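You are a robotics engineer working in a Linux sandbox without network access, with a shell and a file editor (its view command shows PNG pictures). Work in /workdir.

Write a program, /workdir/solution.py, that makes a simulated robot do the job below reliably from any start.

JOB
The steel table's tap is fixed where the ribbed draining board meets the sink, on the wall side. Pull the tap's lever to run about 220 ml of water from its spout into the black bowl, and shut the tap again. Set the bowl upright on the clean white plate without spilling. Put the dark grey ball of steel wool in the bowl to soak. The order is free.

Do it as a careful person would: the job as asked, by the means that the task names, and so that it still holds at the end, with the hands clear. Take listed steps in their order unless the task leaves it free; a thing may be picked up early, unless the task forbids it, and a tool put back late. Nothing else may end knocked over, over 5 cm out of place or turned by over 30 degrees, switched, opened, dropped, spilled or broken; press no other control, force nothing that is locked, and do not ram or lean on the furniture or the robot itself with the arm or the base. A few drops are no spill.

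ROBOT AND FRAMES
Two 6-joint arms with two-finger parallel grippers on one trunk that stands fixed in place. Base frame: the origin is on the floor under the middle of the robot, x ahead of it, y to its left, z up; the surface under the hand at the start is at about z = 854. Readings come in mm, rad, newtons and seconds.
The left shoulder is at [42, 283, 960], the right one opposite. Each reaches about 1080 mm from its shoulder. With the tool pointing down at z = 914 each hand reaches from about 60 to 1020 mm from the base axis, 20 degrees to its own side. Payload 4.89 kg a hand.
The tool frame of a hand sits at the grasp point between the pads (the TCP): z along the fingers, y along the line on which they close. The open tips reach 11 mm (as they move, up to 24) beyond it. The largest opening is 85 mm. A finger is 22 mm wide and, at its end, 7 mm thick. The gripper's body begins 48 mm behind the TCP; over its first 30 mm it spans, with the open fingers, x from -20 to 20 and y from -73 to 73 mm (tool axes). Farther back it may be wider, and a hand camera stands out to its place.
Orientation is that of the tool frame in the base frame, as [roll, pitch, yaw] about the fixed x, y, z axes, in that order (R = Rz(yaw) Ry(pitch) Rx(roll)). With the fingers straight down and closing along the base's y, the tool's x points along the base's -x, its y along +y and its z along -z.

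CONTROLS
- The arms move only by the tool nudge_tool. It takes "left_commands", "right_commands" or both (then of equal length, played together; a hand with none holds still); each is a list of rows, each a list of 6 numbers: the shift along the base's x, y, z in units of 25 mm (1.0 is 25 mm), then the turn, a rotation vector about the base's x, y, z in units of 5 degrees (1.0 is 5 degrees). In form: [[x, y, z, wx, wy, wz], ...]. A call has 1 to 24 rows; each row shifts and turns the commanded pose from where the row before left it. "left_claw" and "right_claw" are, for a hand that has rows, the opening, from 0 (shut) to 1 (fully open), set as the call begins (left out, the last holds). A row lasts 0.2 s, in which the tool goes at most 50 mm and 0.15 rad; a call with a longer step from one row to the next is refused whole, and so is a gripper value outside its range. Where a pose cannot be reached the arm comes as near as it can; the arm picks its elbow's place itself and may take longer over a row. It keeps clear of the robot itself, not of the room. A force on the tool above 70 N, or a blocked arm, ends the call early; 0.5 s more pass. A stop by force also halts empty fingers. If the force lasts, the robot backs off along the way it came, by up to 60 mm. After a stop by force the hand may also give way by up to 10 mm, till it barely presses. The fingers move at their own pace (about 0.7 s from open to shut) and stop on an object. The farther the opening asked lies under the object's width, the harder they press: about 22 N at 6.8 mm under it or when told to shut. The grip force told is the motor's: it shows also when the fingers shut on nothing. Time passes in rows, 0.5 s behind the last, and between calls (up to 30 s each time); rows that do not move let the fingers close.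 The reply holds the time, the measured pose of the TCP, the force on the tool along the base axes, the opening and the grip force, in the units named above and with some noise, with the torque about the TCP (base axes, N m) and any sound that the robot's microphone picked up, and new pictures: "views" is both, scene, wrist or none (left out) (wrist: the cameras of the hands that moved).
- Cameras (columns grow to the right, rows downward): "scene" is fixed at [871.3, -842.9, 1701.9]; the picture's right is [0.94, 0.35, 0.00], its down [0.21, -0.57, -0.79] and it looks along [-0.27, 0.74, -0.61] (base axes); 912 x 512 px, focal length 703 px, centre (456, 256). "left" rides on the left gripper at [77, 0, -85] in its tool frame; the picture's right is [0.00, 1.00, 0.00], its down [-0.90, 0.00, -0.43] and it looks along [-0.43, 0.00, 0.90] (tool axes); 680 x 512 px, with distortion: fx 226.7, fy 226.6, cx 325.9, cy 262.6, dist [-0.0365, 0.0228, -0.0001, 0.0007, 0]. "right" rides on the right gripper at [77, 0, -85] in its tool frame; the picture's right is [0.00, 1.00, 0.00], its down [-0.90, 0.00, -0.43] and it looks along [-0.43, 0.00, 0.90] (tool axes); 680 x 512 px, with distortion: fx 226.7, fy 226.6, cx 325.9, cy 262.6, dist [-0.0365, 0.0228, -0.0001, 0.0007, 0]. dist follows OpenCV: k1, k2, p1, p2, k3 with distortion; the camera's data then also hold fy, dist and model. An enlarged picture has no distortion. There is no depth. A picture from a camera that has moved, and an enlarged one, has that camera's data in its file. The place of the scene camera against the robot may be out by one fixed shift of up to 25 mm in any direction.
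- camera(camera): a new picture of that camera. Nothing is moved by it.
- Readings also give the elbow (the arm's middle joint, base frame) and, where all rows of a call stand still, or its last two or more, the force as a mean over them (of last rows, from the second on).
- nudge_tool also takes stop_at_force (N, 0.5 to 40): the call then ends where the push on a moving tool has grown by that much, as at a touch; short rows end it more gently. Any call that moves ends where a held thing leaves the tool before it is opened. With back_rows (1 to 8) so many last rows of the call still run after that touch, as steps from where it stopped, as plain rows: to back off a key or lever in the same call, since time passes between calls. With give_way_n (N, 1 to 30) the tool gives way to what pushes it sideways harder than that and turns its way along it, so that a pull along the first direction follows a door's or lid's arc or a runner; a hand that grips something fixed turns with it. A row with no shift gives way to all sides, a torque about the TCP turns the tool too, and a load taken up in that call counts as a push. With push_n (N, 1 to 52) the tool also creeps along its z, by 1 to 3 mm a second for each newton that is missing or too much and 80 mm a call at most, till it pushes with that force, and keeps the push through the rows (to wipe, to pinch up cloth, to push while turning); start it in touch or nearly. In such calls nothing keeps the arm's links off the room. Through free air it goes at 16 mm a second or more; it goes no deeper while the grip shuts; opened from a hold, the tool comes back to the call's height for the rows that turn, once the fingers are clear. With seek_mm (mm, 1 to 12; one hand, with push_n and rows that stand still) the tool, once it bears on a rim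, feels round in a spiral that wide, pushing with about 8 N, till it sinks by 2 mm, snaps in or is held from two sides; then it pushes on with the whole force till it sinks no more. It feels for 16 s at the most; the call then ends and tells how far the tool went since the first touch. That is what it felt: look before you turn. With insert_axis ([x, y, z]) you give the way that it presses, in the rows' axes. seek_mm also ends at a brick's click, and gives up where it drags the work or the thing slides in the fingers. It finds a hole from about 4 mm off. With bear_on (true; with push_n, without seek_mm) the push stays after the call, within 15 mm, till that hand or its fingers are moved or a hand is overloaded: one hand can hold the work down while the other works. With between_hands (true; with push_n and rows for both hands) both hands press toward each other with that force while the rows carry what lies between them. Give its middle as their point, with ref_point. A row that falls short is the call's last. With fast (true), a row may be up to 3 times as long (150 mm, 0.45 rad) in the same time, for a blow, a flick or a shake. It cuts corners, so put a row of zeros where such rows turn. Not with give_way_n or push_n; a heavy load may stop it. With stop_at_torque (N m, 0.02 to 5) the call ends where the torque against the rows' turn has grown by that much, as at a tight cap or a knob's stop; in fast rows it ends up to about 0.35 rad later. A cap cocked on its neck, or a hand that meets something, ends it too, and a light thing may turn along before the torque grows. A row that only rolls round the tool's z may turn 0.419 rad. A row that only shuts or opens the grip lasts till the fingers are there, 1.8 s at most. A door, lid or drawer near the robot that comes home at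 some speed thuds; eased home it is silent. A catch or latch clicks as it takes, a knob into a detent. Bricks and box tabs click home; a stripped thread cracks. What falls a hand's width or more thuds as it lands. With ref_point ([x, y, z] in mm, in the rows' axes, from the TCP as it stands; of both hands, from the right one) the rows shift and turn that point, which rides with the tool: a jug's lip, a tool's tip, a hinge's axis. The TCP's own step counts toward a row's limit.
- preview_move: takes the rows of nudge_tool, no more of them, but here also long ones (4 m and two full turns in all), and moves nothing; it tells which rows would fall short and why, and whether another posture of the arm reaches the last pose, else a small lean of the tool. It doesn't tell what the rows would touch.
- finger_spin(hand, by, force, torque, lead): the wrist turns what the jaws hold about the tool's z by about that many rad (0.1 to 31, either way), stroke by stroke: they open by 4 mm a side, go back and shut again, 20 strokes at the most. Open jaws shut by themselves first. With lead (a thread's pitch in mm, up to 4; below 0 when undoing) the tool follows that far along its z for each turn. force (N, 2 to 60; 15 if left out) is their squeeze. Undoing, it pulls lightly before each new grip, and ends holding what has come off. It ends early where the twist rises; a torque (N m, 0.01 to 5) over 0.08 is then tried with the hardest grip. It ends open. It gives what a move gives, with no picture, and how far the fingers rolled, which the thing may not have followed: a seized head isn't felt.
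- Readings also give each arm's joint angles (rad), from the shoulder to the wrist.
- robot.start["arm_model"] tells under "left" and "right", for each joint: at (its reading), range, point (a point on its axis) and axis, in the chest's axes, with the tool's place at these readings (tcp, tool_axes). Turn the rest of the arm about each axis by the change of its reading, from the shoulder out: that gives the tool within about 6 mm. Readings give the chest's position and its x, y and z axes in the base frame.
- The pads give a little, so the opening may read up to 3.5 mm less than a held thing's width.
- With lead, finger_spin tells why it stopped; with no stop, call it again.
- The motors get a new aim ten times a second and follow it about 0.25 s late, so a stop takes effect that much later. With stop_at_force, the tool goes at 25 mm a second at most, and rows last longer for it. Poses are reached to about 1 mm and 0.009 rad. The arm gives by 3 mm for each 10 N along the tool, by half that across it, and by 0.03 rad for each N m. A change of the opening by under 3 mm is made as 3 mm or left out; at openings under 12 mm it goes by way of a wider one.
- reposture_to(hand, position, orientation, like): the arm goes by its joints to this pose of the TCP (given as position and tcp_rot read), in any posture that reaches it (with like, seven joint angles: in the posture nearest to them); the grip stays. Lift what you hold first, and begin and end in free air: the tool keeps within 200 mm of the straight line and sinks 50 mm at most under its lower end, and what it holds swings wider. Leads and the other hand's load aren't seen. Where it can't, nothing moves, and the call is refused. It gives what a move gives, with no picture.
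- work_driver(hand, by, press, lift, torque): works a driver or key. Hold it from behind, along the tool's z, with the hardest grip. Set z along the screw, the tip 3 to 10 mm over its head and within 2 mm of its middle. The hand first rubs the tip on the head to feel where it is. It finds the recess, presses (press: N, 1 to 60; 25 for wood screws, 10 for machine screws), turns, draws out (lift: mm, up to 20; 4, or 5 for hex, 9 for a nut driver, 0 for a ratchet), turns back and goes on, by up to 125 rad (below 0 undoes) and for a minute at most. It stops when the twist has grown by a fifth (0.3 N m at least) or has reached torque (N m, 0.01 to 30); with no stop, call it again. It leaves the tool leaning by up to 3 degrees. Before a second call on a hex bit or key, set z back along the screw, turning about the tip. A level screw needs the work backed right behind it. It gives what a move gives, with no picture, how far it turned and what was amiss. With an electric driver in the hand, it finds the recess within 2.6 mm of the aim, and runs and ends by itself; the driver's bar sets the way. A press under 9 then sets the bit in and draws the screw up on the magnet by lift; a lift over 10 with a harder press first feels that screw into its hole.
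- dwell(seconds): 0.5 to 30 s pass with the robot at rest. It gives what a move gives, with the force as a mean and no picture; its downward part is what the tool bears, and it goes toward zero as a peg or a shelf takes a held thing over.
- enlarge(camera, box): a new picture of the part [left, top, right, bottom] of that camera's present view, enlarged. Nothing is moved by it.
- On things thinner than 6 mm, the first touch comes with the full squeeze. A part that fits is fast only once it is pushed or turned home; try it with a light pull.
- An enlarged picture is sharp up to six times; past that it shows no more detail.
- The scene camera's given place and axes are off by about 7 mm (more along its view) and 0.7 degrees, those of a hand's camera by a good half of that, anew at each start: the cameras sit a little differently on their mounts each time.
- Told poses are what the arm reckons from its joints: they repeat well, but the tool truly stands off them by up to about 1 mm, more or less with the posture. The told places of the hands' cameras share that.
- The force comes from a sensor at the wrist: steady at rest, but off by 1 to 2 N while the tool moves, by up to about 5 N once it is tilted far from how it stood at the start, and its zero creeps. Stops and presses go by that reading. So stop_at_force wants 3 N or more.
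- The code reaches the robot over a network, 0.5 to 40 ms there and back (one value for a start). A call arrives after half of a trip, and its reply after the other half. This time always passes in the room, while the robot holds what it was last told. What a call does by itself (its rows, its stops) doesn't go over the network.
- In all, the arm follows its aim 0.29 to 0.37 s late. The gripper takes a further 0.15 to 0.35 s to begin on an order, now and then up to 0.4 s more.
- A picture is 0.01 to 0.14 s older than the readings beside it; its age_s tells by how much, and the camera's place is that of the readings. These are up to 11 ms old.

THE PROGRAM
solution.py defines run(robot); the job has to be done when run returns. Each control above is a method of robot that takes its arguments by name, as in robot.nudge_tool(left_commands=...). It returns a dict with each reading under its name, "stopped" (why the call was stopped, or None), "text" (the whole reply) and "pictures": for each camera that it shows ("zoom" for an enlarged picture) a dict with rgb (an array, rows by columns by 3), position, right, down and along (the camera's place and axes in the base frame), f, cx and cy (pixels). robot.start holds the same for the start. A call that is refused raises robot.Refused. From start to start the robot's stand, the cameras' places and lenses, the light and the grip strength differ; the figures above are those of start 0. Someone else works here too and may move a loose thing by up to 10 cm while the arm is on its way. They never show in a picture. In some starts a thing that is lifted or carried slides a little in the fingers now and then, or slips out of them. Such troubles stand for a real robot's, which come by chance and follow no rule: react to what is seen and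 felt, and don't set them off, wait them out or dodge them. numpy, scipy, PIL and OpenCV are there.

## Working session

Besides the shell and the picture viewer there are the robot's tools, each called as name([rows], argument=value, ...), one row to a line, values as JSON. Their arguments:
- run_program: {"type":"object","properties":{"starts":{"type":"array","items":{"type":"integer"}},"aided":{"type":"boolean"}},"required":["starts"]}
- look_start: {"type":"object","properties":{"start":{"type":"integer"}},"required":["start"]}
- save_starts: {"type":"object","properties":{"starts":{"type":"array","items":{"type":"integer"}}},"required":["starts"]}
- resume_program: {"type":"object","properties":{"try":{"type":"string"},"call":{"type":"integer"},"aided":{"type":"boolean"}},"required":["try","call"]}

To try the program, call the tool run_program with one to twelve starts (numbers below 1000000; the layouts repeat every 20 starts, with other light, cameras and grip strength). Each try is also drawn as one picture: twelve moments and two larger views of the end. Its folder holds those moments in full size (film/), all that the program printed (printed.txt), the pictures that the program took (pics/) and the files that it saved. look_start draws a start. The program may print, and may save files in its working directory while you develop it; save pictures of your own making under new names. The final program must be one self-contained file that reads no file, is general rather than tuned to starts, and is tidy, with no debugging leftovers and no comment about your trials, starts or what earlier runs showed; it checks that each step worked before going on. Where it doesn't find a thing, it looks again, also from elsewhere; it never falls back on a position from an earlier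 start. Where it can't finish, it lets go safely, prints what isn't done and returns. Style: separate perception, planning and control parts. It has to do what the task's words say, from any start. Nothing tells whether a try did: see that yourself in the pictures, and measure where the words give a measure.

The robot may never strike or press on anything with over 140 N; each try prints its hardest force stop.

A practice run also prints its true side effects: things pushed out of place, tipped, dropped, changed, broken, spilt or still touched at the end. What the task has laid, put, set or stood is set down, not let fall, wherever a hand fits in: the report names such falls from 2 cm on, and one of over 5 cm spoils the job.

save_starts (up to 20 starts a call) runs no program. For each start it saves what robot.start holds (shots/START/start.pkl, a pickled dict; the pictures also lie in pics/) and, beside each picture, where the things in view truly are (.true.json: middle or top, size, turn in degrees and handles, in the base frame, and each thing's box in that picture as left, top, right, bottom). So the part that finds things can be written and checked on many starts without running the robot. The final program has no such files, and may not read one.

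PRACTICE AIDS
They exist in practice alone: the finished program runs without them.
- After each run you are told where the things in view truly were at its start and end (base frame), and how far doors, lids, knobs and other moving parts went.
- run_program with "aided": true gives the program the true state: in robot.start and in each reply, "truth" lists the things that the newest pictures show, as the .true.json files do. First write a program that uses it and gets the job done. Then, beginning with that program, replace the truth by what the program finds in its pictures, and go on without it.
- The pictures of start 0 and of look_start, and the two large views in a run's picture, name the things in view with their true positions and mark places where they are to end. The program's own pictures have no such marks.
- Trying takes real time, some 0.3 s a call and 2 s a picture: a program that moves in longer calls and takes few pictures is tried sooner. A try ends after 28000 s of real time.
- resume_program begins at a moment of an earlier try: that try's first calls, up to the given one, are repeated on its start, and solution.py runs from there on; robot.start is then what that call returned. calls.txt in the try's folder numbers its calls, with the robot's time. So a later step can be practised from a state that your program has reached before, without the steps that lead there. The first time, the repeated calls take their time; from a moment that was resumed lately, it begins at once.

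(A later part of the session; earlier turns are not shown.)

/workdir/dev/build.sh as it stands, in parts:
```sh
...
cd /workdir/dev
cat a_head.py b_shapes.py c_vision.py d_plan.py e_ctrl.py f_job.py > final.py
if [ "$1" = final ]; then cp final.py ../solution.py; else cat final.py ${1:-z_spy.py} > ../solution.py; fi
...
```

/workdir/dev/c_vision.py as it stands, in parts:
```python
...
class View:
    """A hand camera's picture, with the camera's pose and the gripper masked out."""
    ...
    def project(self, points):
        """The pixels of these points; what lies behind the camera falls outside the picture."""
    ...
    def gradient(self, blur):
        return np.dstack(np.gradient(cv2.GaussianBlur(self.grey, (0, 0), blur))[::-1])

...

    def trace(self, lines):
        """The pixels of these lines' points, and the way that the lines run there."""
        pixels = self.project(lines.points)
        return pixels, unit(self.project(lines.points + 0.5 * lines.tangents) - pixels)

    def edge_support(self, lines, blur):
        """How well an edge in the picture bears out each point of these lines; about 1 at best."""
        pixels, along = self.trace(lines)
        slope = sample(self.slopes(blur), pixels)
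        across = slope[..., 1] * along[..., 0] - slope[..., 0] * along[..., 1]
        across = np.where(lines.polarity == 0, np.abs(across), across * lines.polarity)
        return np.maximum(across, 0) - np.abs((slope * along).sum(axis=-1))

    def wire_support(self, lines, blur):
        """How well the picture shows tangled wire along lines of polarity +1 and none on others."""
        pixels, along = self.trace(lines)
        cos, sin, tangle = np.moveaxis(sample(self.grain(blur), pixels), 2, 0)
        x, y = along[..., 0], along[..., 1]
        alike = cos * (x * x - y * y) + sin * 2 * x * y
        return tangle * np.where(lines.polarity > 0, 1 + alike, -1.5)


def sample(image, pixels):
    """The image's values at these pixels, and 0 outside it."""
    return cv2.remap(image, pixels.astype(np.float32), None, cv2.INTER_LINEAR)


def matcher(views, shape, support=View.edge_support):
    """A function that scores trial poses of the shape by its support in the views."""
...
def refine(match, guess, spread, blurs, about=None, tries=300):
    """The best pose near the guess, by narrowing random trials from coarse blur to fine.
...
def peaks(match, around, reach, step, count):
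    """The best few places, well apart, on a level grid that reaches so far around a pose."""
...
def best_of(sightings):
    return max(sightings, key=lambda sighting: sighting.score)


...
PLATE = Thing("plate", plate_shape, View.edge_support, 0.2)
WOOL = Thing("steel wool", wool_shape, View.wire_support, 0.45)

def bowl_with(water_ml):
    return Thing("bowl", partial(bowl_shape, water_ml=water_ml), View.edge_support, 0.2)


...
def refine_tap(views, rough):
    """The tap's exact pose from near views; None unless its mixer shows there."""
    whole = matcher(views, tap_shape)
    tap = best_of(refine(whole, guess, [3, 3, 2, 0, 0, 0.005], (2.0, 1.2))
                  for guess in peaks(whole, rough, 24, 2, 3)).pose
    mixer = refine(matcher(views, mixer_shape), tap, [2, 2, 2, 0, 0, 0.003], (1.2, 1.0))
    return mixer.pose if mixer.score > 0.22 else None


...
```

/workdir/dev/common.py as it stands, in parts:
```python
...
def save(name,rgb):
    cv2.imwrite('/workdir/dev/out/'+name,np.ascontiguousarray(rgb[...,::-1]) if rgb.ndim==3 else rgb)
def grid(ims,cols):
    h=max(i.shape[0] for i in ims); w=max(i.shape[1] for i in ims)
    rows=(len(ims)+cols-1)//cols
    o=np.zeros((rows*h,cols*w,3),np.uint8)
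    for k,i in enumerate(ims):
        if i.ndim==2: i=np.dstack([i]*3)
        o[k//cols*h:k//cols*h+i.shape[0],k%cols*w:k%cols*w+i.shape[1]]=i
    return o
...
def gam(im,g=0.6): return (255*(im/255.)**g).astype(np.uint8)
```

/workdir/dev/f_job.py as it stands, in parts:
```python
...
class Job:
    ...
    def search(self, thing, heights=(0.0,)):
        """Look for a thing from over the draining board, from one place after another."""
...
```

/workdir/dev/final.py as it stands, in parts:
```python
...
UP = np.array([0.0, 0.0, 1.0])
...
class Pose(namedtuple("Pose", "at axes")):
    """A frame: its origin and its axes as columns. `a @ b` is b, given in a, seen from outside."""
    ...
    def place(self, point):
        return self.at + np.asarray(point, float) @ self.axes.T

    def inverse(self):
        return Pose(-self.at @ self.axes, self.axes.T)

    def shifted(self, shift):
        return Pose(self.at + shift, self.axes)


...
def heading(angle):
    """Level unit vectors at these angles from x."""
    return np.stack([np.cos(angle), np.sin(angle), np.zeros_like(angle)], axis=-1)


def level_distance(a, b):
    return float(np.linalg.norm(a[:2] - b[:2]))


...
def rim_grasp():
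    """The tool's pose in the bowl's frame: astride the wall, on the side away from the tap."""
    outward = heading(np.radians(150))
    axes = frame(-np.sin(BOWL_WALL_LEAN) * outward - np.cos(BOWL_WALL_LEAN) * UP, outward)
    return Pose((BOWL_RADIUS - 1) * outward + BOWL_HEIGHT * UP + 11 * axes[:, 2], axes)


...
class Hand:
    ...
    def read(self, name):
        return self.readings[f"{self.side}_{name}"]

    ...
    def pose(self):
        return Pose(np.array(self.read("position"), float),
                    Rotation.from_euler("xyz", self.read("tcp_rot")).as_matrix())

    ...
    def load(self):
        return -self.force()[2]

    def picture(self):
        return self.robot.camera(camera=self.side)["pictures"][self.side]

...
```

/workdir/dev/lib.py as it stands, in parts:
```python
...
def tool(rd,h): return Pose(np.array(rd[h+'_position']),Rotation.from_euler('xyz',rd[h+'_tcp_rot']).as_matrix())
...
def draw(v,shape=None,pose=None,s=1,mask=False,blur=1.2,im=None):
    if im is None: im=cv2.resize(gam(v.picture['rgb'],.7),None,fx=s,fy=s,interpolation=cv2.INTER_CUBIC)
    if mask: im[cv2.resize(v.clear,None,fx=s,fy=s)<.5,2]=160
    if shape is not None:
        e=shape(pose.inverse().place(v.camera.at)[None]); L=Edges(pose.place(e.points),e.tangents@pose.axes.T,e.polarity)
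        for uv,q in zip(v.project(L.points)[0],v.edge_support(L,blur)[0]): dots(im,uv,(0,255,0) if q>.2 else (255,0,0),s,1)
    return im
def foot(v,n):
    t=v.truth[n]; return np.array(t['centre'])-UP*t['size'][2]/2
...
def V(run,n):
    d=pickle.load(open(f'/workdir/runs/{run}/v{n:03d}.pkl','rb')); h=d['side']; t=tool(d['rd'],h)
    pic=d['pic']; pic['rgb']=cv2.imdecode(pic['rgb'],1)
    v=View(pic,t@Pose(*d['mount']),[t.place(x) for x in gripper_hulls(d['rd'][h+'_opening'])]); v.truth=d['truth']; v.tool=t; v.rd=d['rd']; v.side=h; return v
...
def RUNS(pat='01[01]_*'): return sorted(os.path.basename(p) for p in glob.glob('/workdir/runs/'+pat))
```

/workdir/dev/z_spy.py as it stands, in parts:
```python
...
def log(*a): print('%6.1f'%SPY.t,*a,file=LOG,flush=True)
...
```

```bash
cd /workdir/dev && cat > w5.py <<'E'
from lib import *
import re
def items(what,pat='01[01]_*'):
    for run in RUNS(pat):
        w=0
        for l in open(f'/workdir/runs/{run}/log.txt'):
            if 'WATER' in l: w=220
            m=re.search(r'v(\d+) locate '+what,l)
            if m: yield run,int(m.group(1)),w
def wall(v,at):
    p=at+np.concatenate([r*heading(np.linspace(0,6.28,40))+z*UP for r,z in((74,52),(60,30))])
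    uv=v.project(p)[None]; ok=sample(v.clear,uv)>.99
    return np.median(sample(v.grey,uv)[ok]) if ok.any() else -1
if __name__=='__main__':
  for run,n,w in items('bowl'):
    v=V(run,n); f=foot(v,'plastic bowl'); m=matcher([v],partial(bowl_shape,water_ml=w))
    step=max(2.5,4*np.linalg.norm(v.camera.at-f)/227)
    c=[refine(m,g,[step,step,0,0,0,0],(2.,1.2),tries=120) for g in peaks(m,Pose(f,np.eye(3)),220,step,8)]
    t=[s for s in c if level_distance(s.pose.at,f)<8]; o=best_of([s for s in c if level_distance(s.pose.at,f)>40])
    t=best_of(t)
    print(run,n,w,v.side,'z%4.0f'%v.tool.at[2],'true %.2f g%3.0f'%(t.score,wall(v,t.pose.at)),' false %.2f g%3.0f'%(o.score,wall(v,o.pose.at)),(o.pose.at-f).round())
E
python3 w5.py
```

```text
010_start8 7 0 right z1133 true 0.40 g 15  false 0.23 g191 [ 109. -129.    0.]
010_start8 9 0 left z1042 true 0.42 g 18  false 0.39 g184 [  76. -115.    0.]
010_start8 10 0 left z 954 true 0.38 g 23  false 0.19 g 46 [214. -19.   0.]
010_start8 11 0 left z 908 true 0.31 g 29  false 0.16 g 39 [163. -44.   0.]
010_start8 60 220 right z1133 true 0.56 g 37  false 0.12 g 52 [ -8. 145.   0.]
010_start8 66 220 right z 973 true 0.27 g 37  false 0.10 g 59 [-56. 228.   0.]
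010_start8 68 220 right z1133 true 0.52 g 39  false 0.12 g 50 [-144.  122.    0.]
011_start1 7 0 right z1132 true 0.38 g 16  false 0.25 g211 [ 111. -130.    0.]
011_start1 9 0 left z1042 true 0.46 g 22  false 0.40 g215 [  77. -113.    0.]
011_start1 10 0 left z 953 true 0.41 g 28  false 0.19 g 64 [206. -94.   0.]
011_start1 11 0 left z 908 true 0.31 g 35  false 0.18 g 47 [156. -37.   0.]
011_start1 51 220 right z1133 true 0.60 g 46  false 0.12 g 60 [-145.  122.    0.]
011_start1 57 220 right z 972 true 0.30 g 60  false 0.10 g 77 [ -27. -160.    0.]
011_start1 59 220 right z1132 true 0.56 g 48  false 0.12 g 78 [-128. -157.    0.]
011_start10 7 0 right z1132 true 0.50 g 19  false 0.22 g214 [ 114. -137.    0.]
011_start10 9 0 left z1041 true 0.40 g 19  false 0.42 g192 [  80. -123.    0.]
011_start10 10 0 left z1042 true 0.31 g 17  false 0.51 g173 [  93. -144.    0.]
011_start10 11 0 left z 954 true 0.11 g 19  false 0.17 g 49 [ 229. -124.    0.]
011_start10 12 0 right z1132 true 0.50 g 18  false 0.21 g210 [ 113. -137.    0.]
011_start10 13 0 left z1041 true 0.41 g 17  false 0.41 g188 [  80. -123.    0.]
011_start10 14 0 left z 953 true 0.31 g 19  false 0.17 g 37 [217. -50.   0.]
011_start10 15 0 left z 909 true 0.29 g 26  false 0.16 g 34 [166. -24.   0.]
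011_start11 7 0 right z1132 true 0.38 g 10  false 0.24 g171 [ 107. -130.    0.]
011_start11 9 0 left z1041 true 0.44 g 21  false 0.34 g206 [  78. -115.    0.]
011_start11 10 0 left z 954 true 0.35 g 18  false 0.18 g 53 [215. -18.   0.]
011_start11 11 0 left z 908 true 0.27 g 28  false 0.17 g 41 [163. -40.   0.]
011_start11 50 220 right z1132 true 0.53 g 49  false 0.13 g 59 [-149.  119.    0.]
011_start11 58 220 right z 973 true 0.30 g 35  false 0.10 g 60 [-58. 225.   0.]
011_start11 60 220 right z1132 true 0.52 g 39  false 0.11 g 65 [-133. -158.    0.]
011_start12 7 0 right z1133 true 0.36 g  9  false 0.21 g164 [ 113. -134.    0.]
011_start12 9 0 left z1042 true 0.46 g 17  false 0.41 g173 [  73. -114.    0.]
011_start12 10 0 left z 953 true 0.41 g 20  false 0.18 g 47 [198. -95.   0.]
011_start12 11 0 left z 909 true 0.32 g 23  false 0.16 g 31 [150. -35.   0.]
011_start12 49 220 right z1134 true 0.51 g 41  false 0.11 g 60 [-131. -161.    0.]
011_start12 55 220 right z 973 true 0.29 g 29  false 0.10 g 41 [ -27. -167.    0.]
011_start12 57 220 right z1133 true 0.50 g 42  false 0.12 g 52 [-147.  118.    0.]
011_start4 7 0 right z1135 true 0.39 g 13  false 0.22 g188 [ 116. -134.    0.]
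011_start4 9 0 left z1042 true 0.42 g 16  false 0.35 g176 [  78. -115.    0.]
011_start4 10 0 left z 953 true 0.37 g 17  false 0.18 g 46 [206. -93.   0.]
011_start4 11 0 left z 909 true 0.32 g 26  false 0.16 g 39 [164. -44.   0.]
011_start4 50 220 right z1134 true 0.55 g 38  false 0.12 g 59 [-127. -160.    0.]
011_start4 59 220 right z1134 true 0.55 g 41  false 0.12 g 50 [-143.  119.    0.]
011_start4 65 220 right z 973 true 0.27 g 31  false 0.11 g 40 [ -23. -168.    0.]
011_start4 67 220 right z1134 true 0.52 g 43  false 0.11 g 65 [-125. -160.    0.]
011_start5 7 0 right z1132 true 0.39 g 12  false 0.24 g183 [ 107. -131.    0.]
011_start5 9 0 left z1041 true 0.43 g 20  false 0.40 g208 [  80. -114.    0.]
011_start5 10 0 left z 953 true 0.38 g 20  false 0.19 g 51 [208. -95.   0.]
011_start5 11 0 left z 909 true 0.32 g 31  false 0.17 g 51 [168. -48.   0.]
011_start5 53 220 right z1134 true 0.53 g 50  false 0.13 g 61 [-148.  118.    0.]
011_start5 61 220 right z 973 true 0.27 g 41  false 0.10 g 72 [-57. 211.   0.]
011_start5 63 220 right z1133 true 0.49 g 45  false 0.12 g 55 [-149.  117.    0.]
011_start7 7 0 right z1132 true 0.38 g 14  false 0.23 g199 [ 110. -131.    0.]
011_start7 9 0 left z1042 true 0.44 g 22  false 0.37 g210 [  76. -114.    0.]
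011_start7 10 0 left z 953 true 0.40 g 34  false 0.20 g 63 [204. -94.   0.]
011_start7 11 0 left z 909 true 0.31 g 35  false 0.18 g 46 [155. -42.   0.]
011_start7 52 220 right z1133 true 0.55 g 44  false 0.14 g 49 [-36.  18.   0.]
011_start7 58 220 right z 973 true 0.27 g 51  false 0.11 g 66 [ -26. -162.    0.]
011_start7 60 220 right z1133 true 0.54 g 52  false 0.11 g 84 [-129. -161.    0.]
011_start9 7 0 right z1131 true 0.43 g 16  false 0.23 g190 [ 111. -136.    0.]
011_start9 9 0 left z1042 true 0.43 g 16  false 0.39 g187 [  80. -120.    0.]
011_start9 10 0 left z 953 true 0.38 g 29  false 0.17 g 87 [  47. -109.    0.]
011_start9 11 0 left z 909 true 0.32 g 29  false 0.16 g 36 [162. -31.   0.]
011_start9 50 220 right z1131 true 0.54 g 41  false 0.12 g 64 [-125. -163.    0.]
011_start9 56 220 right z 974 true 0.27 g 35  false 0.10 g 58 [-60. 219.   0.]
011_start9 58 220 right z1132 true 0.51 g 38  false 0.12 g 63 [-124. -164.    0.]
```

```bash
cd /workdir/dev && python3 - <<'E'
s=open('c_vision.py').read()
s=s.replace('''    def wire_support(self''','''    def dark_support(self, lines, blur):
        """The edge support of those points that have something dark just left of their line."""
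        pixels, along = self.trace(lines)
        beside = sample(self.grey, pixels + 6 * along[..., ::-1] * [1, -1])
        return self.edge_support(lines, blur) * np.clip((140 - beside) / 50, 0, 1)

    def wire_support(self''')
s=s.replace('partial(bowl_shape, water_ml=water_ml), View.edge_support, 0.2)','partial(bowl_shape, water_ml=water_ml), View.dark_support, 0.2)')
s=s.replace('peaks(whole, rough, 24, 2, 3)','peaks(whole, rough, 32, 2, 3)')
open('c_vision.py','w').write(s)
E
sed -i 's/m=matcher(\[v\],partial(bowl_shape,water_ml=w))/m=matcher([v],partial(bowl_shape,water_ml=w),View.dark_support)/' w5.py; python3 w5.py | awk '{print $1,$2,$3,$4,$(NF-9),$(NF-8),$(NF-7),$(NF-6),$(NF-5),$(NF-4),$(NF-3),$(NF-2),$(NF-1)}' | grep -E "start(1|10|12) "
```

```text
011_start1 7 0 right 0.37 g 16 false 0.14 g 81 [-28. 154.
011_start1 9 0 left 0.46 g 22 false 0.15 g 70 [194. 1.
011_start1 10 0 left 0.41 g 28 false 0.19 g 54 [206. -18.
011_start1 11 0 left 0.30 g 35 false 0.18 g 47 [156. -37.
011_start1 51 220 right 0.60 g 46 false 0.12 g 60 [-145. 122.
011_start1 57 220 right g 61 false 0.10 g 77 [ -27. -160.
011_start1 59 220 right 0.56 g 48 false 0.11 g 78 [-128. -157.
011_start10 7 0 right g 19 false 0.11 g 94 [ 23. 157.
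011_start10 9 0 left 0.40 g 19 false 0.16 g 62 [199. -12.
011_start10 10 0 left g 17 false 0.14 g 33 [ 65. 130.
011_start10 11 0 left g 19 false 0.13 g 48 [ 232. -170.
011_start10 12 0 right 0.50 g 18 false 0.12 g 79 [-17. 142.
011_start10 13 0 left 0.41 g 17 false 0.16 g 60 [199. -13.
011_start10 14 0 left 0.31 g 19 false 0.16 g 39 [214. -9.
011_start10 15 0 left 0.28 g 26 false 0.16 g 34 [166. -24.
011_start12 7 0 right 0.36 g 9 false 0.13 g 53 [171. 194.
011_start12 9 0 left 0.46 g 17 false 0.13 g 58 [192. -14.
011_start12 10 0 left 0.41 g 20 false 0.16 g 41 [202. -13.
011_start12 11 0 left 0.30 g 24 false 0.16 g 31 [150. -35.
011_start12 49 220 right 0.51 g 41 false 0.15 g 45 [-40. 10.
011_start12 55 220 right g 29 false 0.10 g 50 [ -55. -165.
011_start12 57 220 right 0.50 g 42 false 0.12 g 52 [-147. 118.
```

```bash
cd /workdir/dev && cat > w6.py <<'E'
from w5 import *
ims=[]
for run,n in (('011_start12',57),('011_start12',58),('011_start1',60),('011_start9',59)):
    v=V(run,n); ims.append(draw(v))
save('w6.png',grid(ims,2))
E
python3 w6.py; grep -h "locate steel" /workdir/runs/01[01]*/log.txt | awk '{print $2,$(NF>10?NF-5:NF),$0}' | cut -c1-110 | tail -60
```

```text
v064 ]  189.7 v064 locate steel wool [ 470.7 -138.7  854. ] 0.79/0.00 err [0.7 1.3 0.5]
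v065 0.64/0.00  192.2 v065 locate steel wool [ 470.4 -140.1  854. ] 0.64/0.00 err [ 0.4 -0.1  0.5]
v069 883.8]  212.4 v069 locate steel wool [685.8 -91.8 883.8] 0.71/0.00 err [0.8 1.2 0.3]
v052 0.13/0.09  167.0 v052 locate steel wool None 0.13/0.09 
v053 ]  168.7 v053 locate steel wool [ 621.4 -286.7  854. ] 0.78/0.30 err [1.4 3.3 0.5]
v054 ]  171.2 v054 locate steel wool [ 619.1 -288.5  854. ] 0.82/0.33 err [-0.9  1.5  0.5]
v055 ]  173.4 v055 locate steel wool [ 620.6 -288.   854. ] 0.78/0.00 err [0.6 2.  0.5]
v056 ]  176.0 v056 locate steel wool [ 615.5 -288.2  854. ] 0.64/0.00 err [-4.5  1.8  0.5]
v060 883.8]  196.1 v060 locate steel wool [ 834.3 -241.8  883.8] 0.69/0.00 err [-0.7  1.2  1.3]
v051 0.01/0.01  160.4 v051 locate steel wool None 0.01/0.01 
v052 ]  162.1 v052 locate steel wool [ 519.4 -341.4  854. ] 0.72/0.29 err [-0.6 -1.4  0.5]
v053 ]  164.6 v053 locate steel wool [ 517.6 -340.1  854. ] 0.78/0.25 err [-2.4 -0.1  0.5]
v054 ]  167.0 v054 locate steel wool [ 516.7 -369.7  854. ] 0.80/0.00 err [-0.3  0.3  0.5]
v055 ]  170.9 v055 locate steel wool [ 516.2 -372.1  854. ] 0.76/0.23 err [-0.8 -2.1  0.5]
v056 ]  173.3 v056 locate steel wool [ 517.5 -369.6  854. ] 0.78/0.00 err [0.5 0.4 0.5]
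v057 0.63/0.00  175.8 v057 locate steel wool [ 517.3 -370.2  854. ] 0.63/0.00 err [ 0.3 -0.2  0.5]
v061 ]  196.2 v061 locate steel wool [ 736.5 -293.2  884. ] 0.60/0.00 err [-2.5 -0.2  0.5]
v050 0.01/0.00  164.3 v050 locate steel wool None 0.01/0.00 
v051 ]  166.1 v051 locate steel wool [ 520.7 -289.6  854. ] 0.50/0.22 err [0.7 0.4 0.5]
v052 0.51/0.00  168.7 v052 locate steel wool [ 520.5 -290.6  854. ] 0.51/0.00 err [ 0.5 -0.6  0.5]
v053 0.54/0.00  171.1 v053 locate steel wool [ 522.6 -290.3  854. ] 0.54/0.00 err [ 2.6 -0.3  0.5]
v054 ]  173.7 v054 locate steel wool [ 521.  -289.8  854. ] 0.46/0.00 err [1.  0.2 0.5]
v058 0.39/0.00  193.9 v058 locate steel wool None 0.39/0.00 
v059 0.31/0.22  195.6 v059 locate steel wool None 0.31/0.22 
v060 0.28/0.24  198.2 v060 locate steel wool None 0.28/0.24 
v061 0.23/0.22  201.1 v061 locate steel wool None 0.23/0.22 
v062 0.36/0.23  203.9 v062 locate steel wool None 0.36/0.23 
v051 0.01/0.00  161.6 v051 locate steel wool None 0.01/0.00 
v052 0.72/0.28  163.2 v052 locate steel wool [ 521.7 -290.1  854. ] 0.72/0.28 err [ 1.7 -0.1  0.5]
v053 0.77/0.22  165.7 v053 locate steel wool [ 520.7 -290.5  854. ] 0.77/0.22 err [ 0.7 -0.5  0.5]
v054 0.79/0.00  167.8 v054 locate steel wool [ 510.  -319.4  854. ] 0.79/0.00 err [ 1.  -1.4  0.5]
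v055 ]  171.8 v055 locate steel wool [ 508.7 -318.5  854. ] 0.72/0.31 err [-0.3 -0.5  0.5]
v056 ]  174.1 v056 locate steel wool [ 512.4 -316.6  854. ] 0.72/0.00 err [3.4 1.4 0.5]
v057 ]  176.6 v057 locate steel wool [ 508.3 -317.6  854. ] 0.56/0.00 err [-0.7  0.4  0.5]
v060 0.06/0.01  195.9 v060 locate steel wool None 0.06/0.01 
v061 0.66/0.28  197.6 v061 locate steel wool [ 567.7 -309.9  854. ] 0.66/0.28 err [ 0.7 -1.9  0.5]
v062 ]  200.0 v062 locate steel wool [ 567.4 -307.7  854. ] 0.69/0.00 err [0.4 0.3 0.5]
v063 0.76/0.00  202.3 v063 locate steel wool [ 569.8 -308.5  854. ] 0.76/0.00 err [ 2.8 -0.5  0.5]
v064 ]  204.8 v064 locate steel wool [ 566.3 -308.8  854. ] 0.59/0.00 err [-0.7 -0.8  0.5]
v068 0.60/0.00  224.1 v068 locate steel wool [ 736.1 -245.   883.8] 0.60/0.00 err [ 2.1 -2.   0.3]
v054 0.02/0.02  165.0 v054 locate steel wool None 0.02/0.02 
v055 ]  166.9 v055 locate steel wool [ 570.9 -239.8  854. ] 0.75/0.27 err [0.9 0.2 0.5]
v056 854.]  169.3 v056 locate steel wool [ 571. -240.  854.] 0.78/0.29 err [1.  0.  0.5]
v057 ]  171.7 v057 locate steel wool [ 560.4 -267.7  854. ] 0.79/0.00 err [1.4 1.3 0.5]
v058 ]  175.7 v058 locate steel wool [ 560.7 -268.3  854. ] 0.78/0.35 err [1.7 0.7 0.5]
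v059 ]  178.1 v059 locate steel wool [ 562.6 -266.9  854. ] 0.77/0.00 err [3.6 2.1 0.5]
v060 ]  180.6 v060 locate steel wool [ 557.6 -268.4  854. ] 0.58/0.00 err [-1.4  0.6  0.5]
v064 0.65/0.00  201.2 v064 locate steel wool [ 783.9 -195.4  883.8] 0.65/0.00 err [ 0.9 -3.4  0.3]
v053 0.03/0.01  162.8 v053 locate steel wool None 0.03/0.01 
v054 ]  164.3 v054 locate steel wool [ 570.7 -289.9  854. ] 0.64/0.24 err [0.7 0.1 0.5]
v055 ]  166.8 v055 locate steel wool [ 569.1 -290.9  854. ] 0.63/0.00 err [-0.9 -0.9  0.5]
v056 0.69/0.00  169.2 v056 locate steel wool [ 570.3 -290.1  854. ] 0.69/0.00 err [ 0.3 -0.1  0.5]
v057 ]  171.7 v057 locate steel wool [ 569.6 -289.9  854. ] 0.54/0.00 err [-0.4  0.1  0.5]
v061 883.8]  191.7 v061 locate steel wool [ 783.8 -243.   883.8] 0.51/0.00 err [-0.2 -1.   0.3]
v051 0.06/0.01  166.1 v051 locate steel wool None 0.06/0.01 
v052 ]  167.7 v052 locate steel wool [ 619.2 -292.1  854. ] 0.70/0.30 err [-0.8 -2.1  0.5]
v053 ]  170.3 v053 locate steel wool [ 617.8 -291.4  854. ] 0.69/0.00 err [-2.2 -1.4  0.5]
v054 ]  172.7 v054 locate steel wool [ 619.7 -292.2  854. ] 0.72/0.00 err [-0.3 -2.2  0.5]
v055 0.57/0.00  175.1 v055 locate steel wool [ 620.  -292.5  854. ] 0.57/0.00 err [ 0.  -2.5  0.5]
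v059 883.8]  194.5 v059 locate steel wool [ 836.  -244.3  883.8] 0.57/0.00 err [-2.  -1.3  0.3]
```

View /workdir/dev/out/w6.png

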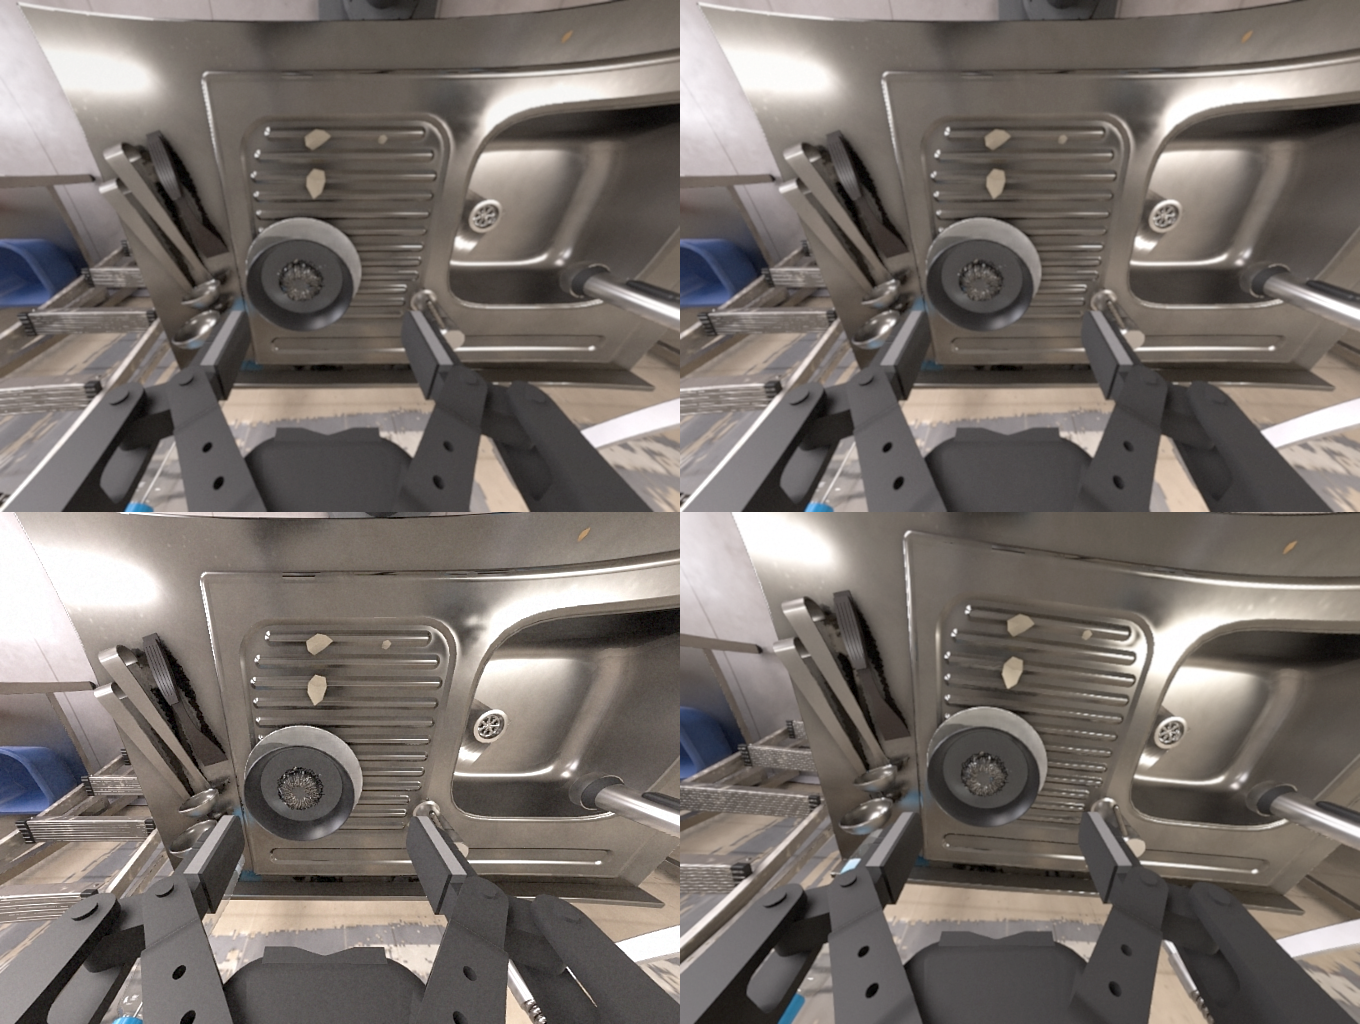

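```bash
cd /workdir/dev && cat > w7.py <<'E'
from w5 import *
import lib
def sharp(g):
    f=lambda s:np.linalg.norm(np.dstack(np.gradient(cv2.GaussianBlur(g,(0,0),s))),axis=2)
    a,b=f(.5),f(2.); k=b>np.percentile(b,97); return np.percentile(a[k]/b[k],80)
def noise(g): return np.median(np.abs(g-cv2.blur(g,(3,3))))
for h in ('left','right'):
    print(h,np.array([sharp(load(i)[0]['pictures'][h]['rgb'].mean(2).astype('f')) for i in range(20)]))
    print(h,np.array([noise(load(i)[0]['pictures'][h]['rgb'].mean(2).astype('f')) for i in range(20)]))
ims=[]
for run,ns in (('011_start12',(51,52,53,54)),('011_start1',(53,54,55,56)),('011_start7',(54,55,56,57))):
    for n in ns:
        v=V(run,n); c=v.project(foot(v,'steel scourer')+17*UP); x,y=np.clip(c-85,0,None).astype(int)
        ims.append(cv2.resize(gam(v.picture['rgb'][y:y+170,x:x+170],.7),None,fx=2,fy=2))
save('w7.png',grid(ims,4))
E
python3 w7.py
```

```text
left [1.92 2.22 2.37 2.69 2.   2.5  2.06 2.02 2.21 2.31 2.56 2.07 2.64 2.55 2.4  2.52 2.67 2.14 2.22 2.45]
left [1.19 0.74 0.63 1.07 0.52 1.48 0.52 0.63 0.52 0.59 0.96 0.52 0.67 1.41 1.07 1.37 0.63 0.7  0.63 1.33]
right [2.33 2.63 2.37 2.19 2.37 2.54 2.45 2.15 2.63 2.29 2.29 2.53 2.09 2.31 2.35 2.45 2.24 2.44 2.8  2.14]
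right [0.63 1.33 1.26 0.48 0.67 1.07 0.56 0.56 1.3  0.56 0.96 0.63 0.67 1.11 0.89 0.74 0.93 0.52 0.96 1.07]
```

View /workdir/dev/out/w7.png

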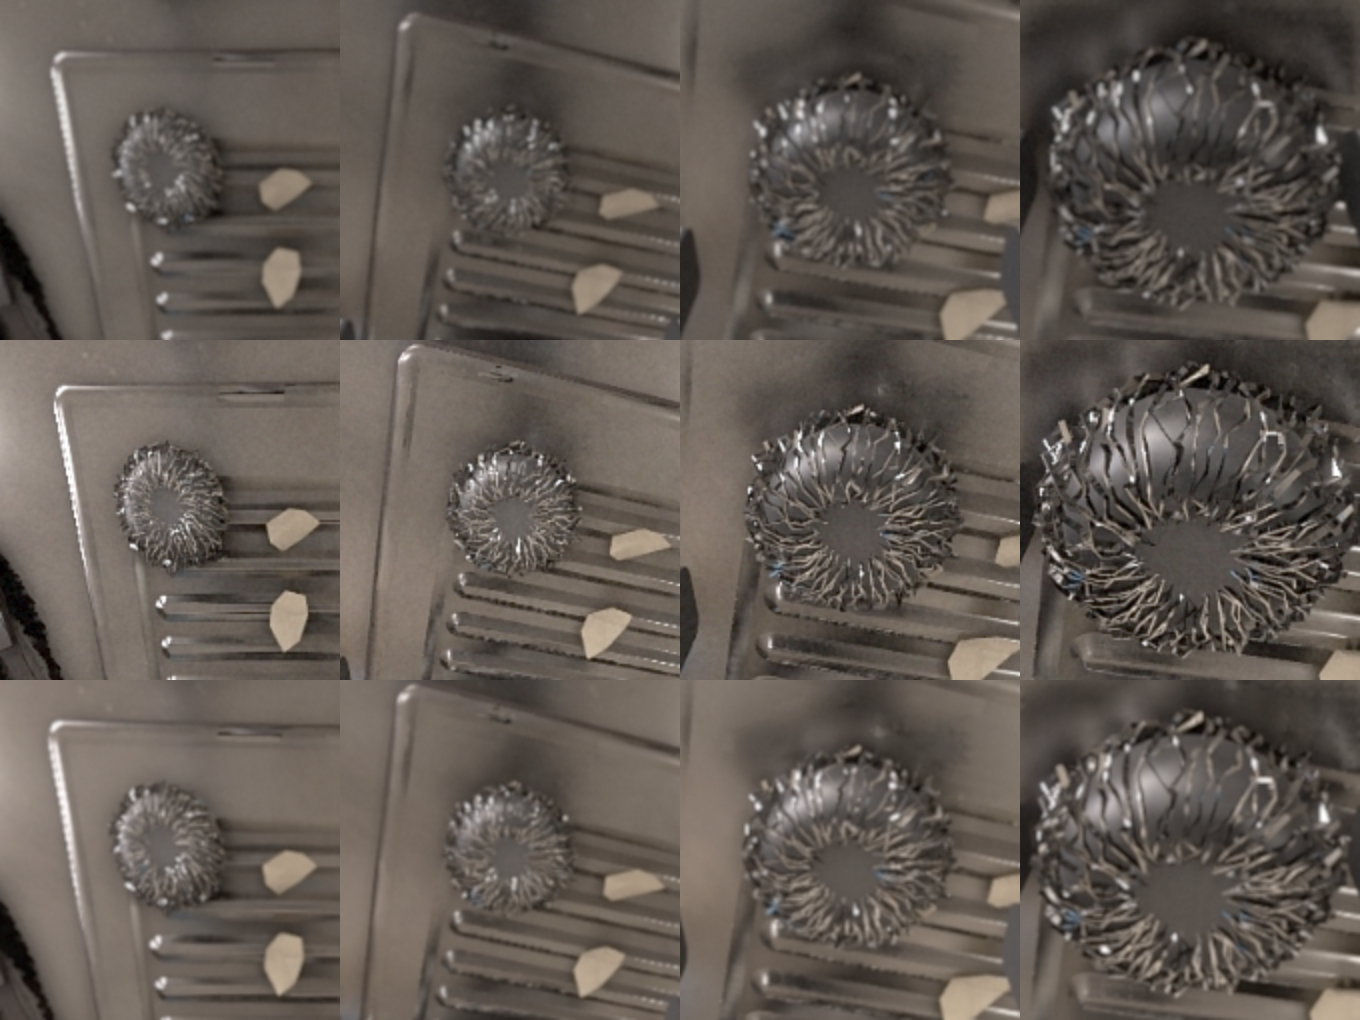

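```bash
cd /workdir/dev && cat > w8.py <<'E'
from w5 import *
import copy
def mk(mode,s0=.6,s1=1.5):
    @lru_cache(maxsize=4)
    def grain(self, blur):
        x, y = np.moveaxis(self.gradient(s0) - self.gradient(s1), 2, 0)
        layers = np.dstack([y * y - x * x, -2 * x * y, x * x + y * y, self.grey])
        cos, sin, power, light = np.moveaxis(cv2.GaussianBlur(layers, (0, 0), blur), 2, 0)
        tangle = np.sqrt(np.maximum(power - np.hypot(cos, sin), 0)) / (light + 20)
        if mode=='abs': sc=.04
        elif mode[0]=='p': sc=mode[2]*np.percentile(tangle[self.clear>0],mode[1])
        elif mode[0]=='s':
            f=lambda s:np.linalg.norm(self.gradient(s),axis=2)
            fine=np.hypot(x,y); co=f(2.0); k=co>np.percentile(co,95); sc=mode[1]*(fine[k].mean()/co[k].mean())**mode[2]
        self.sc=sc
        return np.dstack([cos / (power + 0.5), sin / (power + 0.5), self.clear * np.clip(tangle / sc - 0.4, 0, 1)])
    return grain
data=[]
rng=np.random.default_rng(0)
for run,n,w in items('steel wool'):
    if not run.endswith(('t1','t12','t7','t8')): continue
    v=V(run,n); f=foot(v,'steel scourer')
    d=[l for l in open(f'/workdir/runs/{run}/log.txt') if 'v%03d locate steel'%n in l][0]
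    if 'None' in d and (run,n)!=('011_start12',58): continue
    for b,nz in ((0,0),(.7,0),(.7,2.5)):
        u=copy.copy(v)
        if b: u.grey=cv2.GaussianBlur(v.grey,(0,0),b)+rng.normal(0,nz,v.grey.shape).astype('f')
        data.append((run,n,b+nz,u,f))
for mode in ('abs',('p',90,1.6),('p',95,1.2),('p',80,2.5),('s',.06,1),('s',.08,1.5)):
    View.grain=mk(mode); R={}
    for run,n,b,v,f in data:
        m=matcher([v],wool_shape,View.wire_support); step=max(2.5,4*np.linalg.norm(v.camera.at-f)/227)
        c=[refine(m,g,[step,step,0,0,0,0],(2.,1.2),tries=60) for g in peaks(m,Pose(f,np.eye(3)),220 if v.tool.at[2]>1100 else 130,step,4)]
        t=best_of(c); o=max([s.score for s in c if level_distance(s.pose.at,f)>60]+[0])
        R.setdefault(b,[]).append((t.score,o,level_distance(t.pose.at,f),v.sc))
    for b,r in R.items():
        r=np.array(r); print(mode,b,'true min %.2f med %.2f | false max %.2f | err max %.1f mean %.1f | sc %.3f-%.3f'%(r[:,0].min(),np.median(r[:,0]),r[:,1].max(),r[:,2].max(),r[:,2].mean(),r[:,3].min(),r[:,3].max()),flush=True)
E
time python3 w8.py
```

```text
abs 0 true min 0.39 med 0.64 | false max 0.33 | err max 4.8 mean 1.7 | sc 0.040-0.040
abs 0.7 true min 0.20 med 0.46 | false max 0.26 | err max 5.0 mean 2.1 | sc 0.040-0.040
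abs 3.2 true min 0.25 med 0.47 | false max 0.28 | err max 4.4 mean 2.0 | sc 0.040-0.040
('p', 90, 1.6) 0 true min 0.57 med 0.71 | false max 0.30 | err max 4.4 mean 1.9 | sc 0.023-0.062
('p', 90, 1.6) 0.7 true min 0.53 med 0.67 | false max 0.31 | err max 5.5 mean 2.0 | sc 0.015-0.033
('p', 90, 1.6) 3.2 true min 0.32 med 0.49 | false max 0.27 | err max 4.5 mean 2.2 | sc 0.031-0.051
('p', 95, 1.2) 0 true min 0.47 med 0.62 | false max 0.26 | err max 3.7 mean 1.8 | sc 0.030-0.085
('p', 95, 1.2) 0.7 true min 0.45 med 0.57 | false max 0.27 | err max 3.5 mean 1.7 | sc 0.021-0.049
('p', 95, 1.2) 3.2 true min 0.33 med 0.47 | false max 0.26 | err max 4.3 mean 2.1 | sc 0.033-0.057
('p', 80, 2.5) 0 true min 0.58 med 0.74 | false max 0.32 | err max 4.3 mean 1.9 | sc 0.020-0.054
('p', 80, 2.5) 0.7 true min 0.56 med 0.71 | false max 0.33 | err max 5.6 mean 1.9 | sc 0.012-0.030
('p', 80, 2.5) 3.2 true min 0.24 med 0.44 | false max 0.25 | err max 4.5 mean 2.3 | sc 0.035-0.052
('s', 0.06, 1) 0 true min 0.52 med 0.71 | false max 0.29 | err max 4.3 mean 1.7 | sc 0.026-0.049
('s', 0.06, 1) 0.7 true min 0.42 med 0.61 | false max 0.29 | err max 4.5 mean 1.8 | sc 0.021-0.033
('s', 0.06, 1) 3.2 true min 0.41 med 0.60 | false max 0.30 | err max 5.4 mean 2.3 | sc 0.022-0.034
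('s', 0.08, 1.5) 0 true min 0.55 med 0.72 | false max 0.28 | err max 4.3 mean 1.7 | sc 0.023-0.059
('s', 0.08, 1.5) 0.7 true min 0.50 med 0.67 | false max 0.30 | err max 4.5 mean 1.7 | sc 0.016-0.033
('s', 0.08, 1.5) 3.2 true min 0.43 med 0.61 | false max 0.33 | err max 5.3 mean 2.1 | sc 0.017-0.034
real	2m0.993s
user	1m56.658s
sys	0m6.234s
```

```bash
cd /workdir/runs; for r in 01[01]_*; do echo == $r; awk '/water seen/{printf "%s:%s ",$1,$5} / lever /{printf "[L %s %s] ",$1,$3} END{print ""}' $r/log.txt;  awk '/ lever /{on=1} /WATER/{on=0} on&&/left force/{gsub(/[\]\[,]/,"");printf "%s ",$6} END{print ""}' $r/log.txt; done
```

```text
== 010_start8
[L 86.6 7.0] 86.6:None 87.7:27 88.8:42 89.9:60 91.0:76 92.2:93 93.3:109 94.4:129 95.5:150 96.6:165 97.7:188 [L 100.1 -1.0] 105.2:233 
-0.97 -1.14 -1.33 -1.51 -1.69 -1.89 -2.08 -2.25 -2.43 -2.61 -2.78 -3.01 -3.0 -3.02 -3.01 -2.99 
== 011_start1
[L 80.9 7.0] 80.9:None 82.0:23 83.0:37 84.1:47 85.2:None 86.3:None 87.3:None 88.4:None 89.5:None 90.5:None [L 93.0 -1.8] 98.1:207 
-0.23 -0.44 -0.72 -0.88 -1.08 -1.26 -1.43 -1.63 -1.82 -2.02 -2.34 -2.32 -2.34 -2.32 -2.34 
== 011_start10


== 011_start11
[L 76.7 7.0] 76.7:None 77.9:21 79.0:34 80.1:49 81.3:None 82.4:None 83.5:None 84.7:None 85.8:None 87.0:None 88.1:None 89.2:195 [L 91.4 -1.8] 96.7:236 
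-1.34 -1.51 -1.63 -1.78 -1.94 -2.12 -2.29 -2.47 -2.64 -2.84 -3.02 -3.19 -3.27 -3.27 -3.26 -3.25 -3.27 
== 011_start12
[L 79.0 7.0] 79.0:None 80.1:25 81.2:39 82.3:60 83.5:None 84.6:None 85.7:None 86.8:142 88.0:167 89.1:201 [L 91.3 -1.8] 96.5:243 
-2.17 -2.36 -2.57 -2.76 -2.95 -3.15 -3.37 -3.57 -3.78 -4.02 -4.22 -4.2 -4.22 -4.22 -4.22 
== 011_start4
[L 76.0 7.0] 76.0:None 77.0:27 78.1:44 79.2:62 80.2:80 81.3:93 82.4:None 83.5:None 84.5:159 85.6:188 [L 88.1 -1.8] 93.1:239 
-1.27 -1.41 -1.58 -1.78 -1.95 -2.15 -2.4 -2.6 -2.8 -2.96 -3.2 -3.24 -3.23 -3.25 -3.23 
== 011_start5
[L 77.2 7.0] 77.2:None 78.2:30 79.3:41 80.4:62 81.4:82 82.5:95 83.5:119 84.6:131 85.7:153 86.7:176 87.8:198 [L 90.6 -1.8] 95.6:236 
-1.17 -1.37 -1.53 -1.69 -1.87 -2.0 -2.2 -2.37 -2.58 -2.77 -2.94 -3.22 -3.24 -3.26 -3.25 -3.24 
== 011_start7
[L 78.8 7.0] 78.8:None 79.9:28 81.0:41 82.0:56 83.1:72 84.2:95 85.2:111 86.3:129 87.4:145 88.4:159 89.5:176 [L 92.7 -1.8] 97.8:216 
-2.01 -2.15 -2.3 -2.49 -2.65 -2.82 -2.97 -3.16 -3.31 -3.49 -3.67 -3.98 -3.97 -3.94 -3.97 -3.98 
== 011_start9
[L 80.3 7.0] 80.3:None 81.4:30 82.5:47 83.5:68 84.6:88 85.7:107 86.8:126 87.8:148 88.9:165 90.0:182 91.1:204 [L 93.6 -1.8] 98.7:223 
-1.59 -1.76 -1.94 -2.11 -2.29 -2.47 -2.67 -2.87 -3.0 -3.18 -3.37 -3.62 -3.63 -3.65 -3.65 -3.66 
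```

```bash
cd /workdir/dev && python3 - <<'E'
s=open('c_vision.py').read()
a=s.index('    @lru_cache(maxsize=4)\n    def grain'); b=s.index('    def trace')
s=s[:a]+'''    @lru_cache(maxsize=4)
    def grain(self, blur):
        """The cosine and sine of twice the fine grain's angle, and how tangled it is, up to 1."""
        x, y = np.moveaxis(self.gradient(0.6) - self.gradient(1.5), 2, 0)
        coarse = np.linalg.norm(self.gradient(2.0), axis=2)
        outlines = coarse > np.percentile(coarse, 95)
        sharpness = (np.hypot(x, y)[outlines].mean() / coarse[outlines].mean()) ** 1.5
        layers = np.dstack([y * y - x * x, -2 * x * y, x * x + y * y, self.grey])
        cos, sin, power, light = np.moveaxis(cv2.GaussianBlur(layers, (0, 0), blur), 2, 0)
        tangle = np.sqrt(np.maximum(power - np.hypot(cos, sin), 0)) / (light + 20)
        return np.dstack([cos / (power + 0.5), sin / (power + 0.5),
                          self.clear * np.clip(12.5 * tangle / sharpness - 0.4, 0, 1)])

'''+s[b:]
s=s.replace('View.wire_support, 0.45)','View.wire_support, 0.4)')
open('c_vision.py','w').write(s)
E
cat > w9.py <<'E'
from lib import *
import re
data=[]
for run in RUNS():
    if run.endswith('10'): continue
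    w=0
    for l in open(f'/workdir/runs/{run}/log.txt'):
        if ' lever -' in l: w=225
        m=re.search(r'v(\d+) held \[',l)
        if m: data.append((run,int(m.group(1)),w))
data=data[::2]; G=rim_grasp().inverse()
def est(v,w,spread,blurs,shape,sup=View.edge_support):
    match=matcher([v],rim_shape if shape=='rim' else partial(bowl_shape,water_ml=w),sup)
    return best_of(refine(match,v.tool@G.shifted([0,0,s]),spread,blurs,about=v.tool,tries=150) for s in (0,10,20))
C={'now':([2,.6,6,.012,.025,.005],(2.,1.4,1.),'rim'),
   'tight':([2,.4,6,.003,.015,.003],(2.,1.4,1.),'rim'),
   'tight soft':([2,.4,6,.003,.015,.003],(2.5,2.,1.6),'rim'),
   'tight bowl':([2,.4,6,.003,.015,.003],(2.,1.4,1.),'bowl'),
   'fixed':([2,.1,6,.0005,.015,.001],(2.,1.4,1.),'rim')}
R={k:[] for k in C}
for run,n,w in data:
    v=V(run,n); c=np.array(v.truth['plastic bowl']['centre'])
    for k,a in C.items():
        s=est(v,w,*a); e=(s.pose.place(32.5*UP)-c); rel=v.tool.inverse()@s.pose
        R[k].append([*e@v.tool.axes,e[2],s.score,*np.degrees(Rotation.from_matrix(rel.axes@G.axes.T).as_rotvec())])
for k,r in R.items():
    r=np.array(r); print(k.ljust(11),'mean',r.mean(0),'sd',r.std(0),'max',abs(r[:,:3]-r[:,:3].mean(0)).max(0),r[:,4].min())
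E
time python3 w9.py
```

```text
now         mean [-0.26 -1.6   0.67 -0.04  0.26  0.61  0.53 -0.05] sd [0.94 1.12 2.08 1.73 0.04 0.68 1.18 0.09] max [2.28 3.92 6.02] 0.17566836453048218
tight       mean [-0.38 -1.05 -0.55  0.9   0.25  0.06  0.42 -0.03] sd [0.96 0.64 1.48 1.4  0.04 0.17 1.1  0.04] max [2.58 1.61 5.19] 0.1655143893655948
tight soft  mean [-0.41 -1.11 -0.56  0.94  0.25  0.05  0.27 -0.03] sd [0.95 0.6  1.46 1.35 0.04 0.15 1.17 0.04] max [2.6  1.66 4.07] 0.17850687624265352
tight bowl  mean [-0.28 -1.23 -0.18  0.62  0.25  0.08  0.51 -0.03] sd [0.93 0.62 1.17 1.1  0.03 0.15 0.94 0.05] max [2.19 1.87 3.35] 0.17578620937892186
fixed       mean [-0.46 -1.1  -0.59  0.95  0.24  0.    0.44 -0.  ] sd [0.95 0.47 1.37 1.33 0.04 0.01 1.09 0.01] max [2.2  1.29 5.12] 0.15757082955616786
real	1m34.380s
user	1m33.441s
sys	0m0.323s
```

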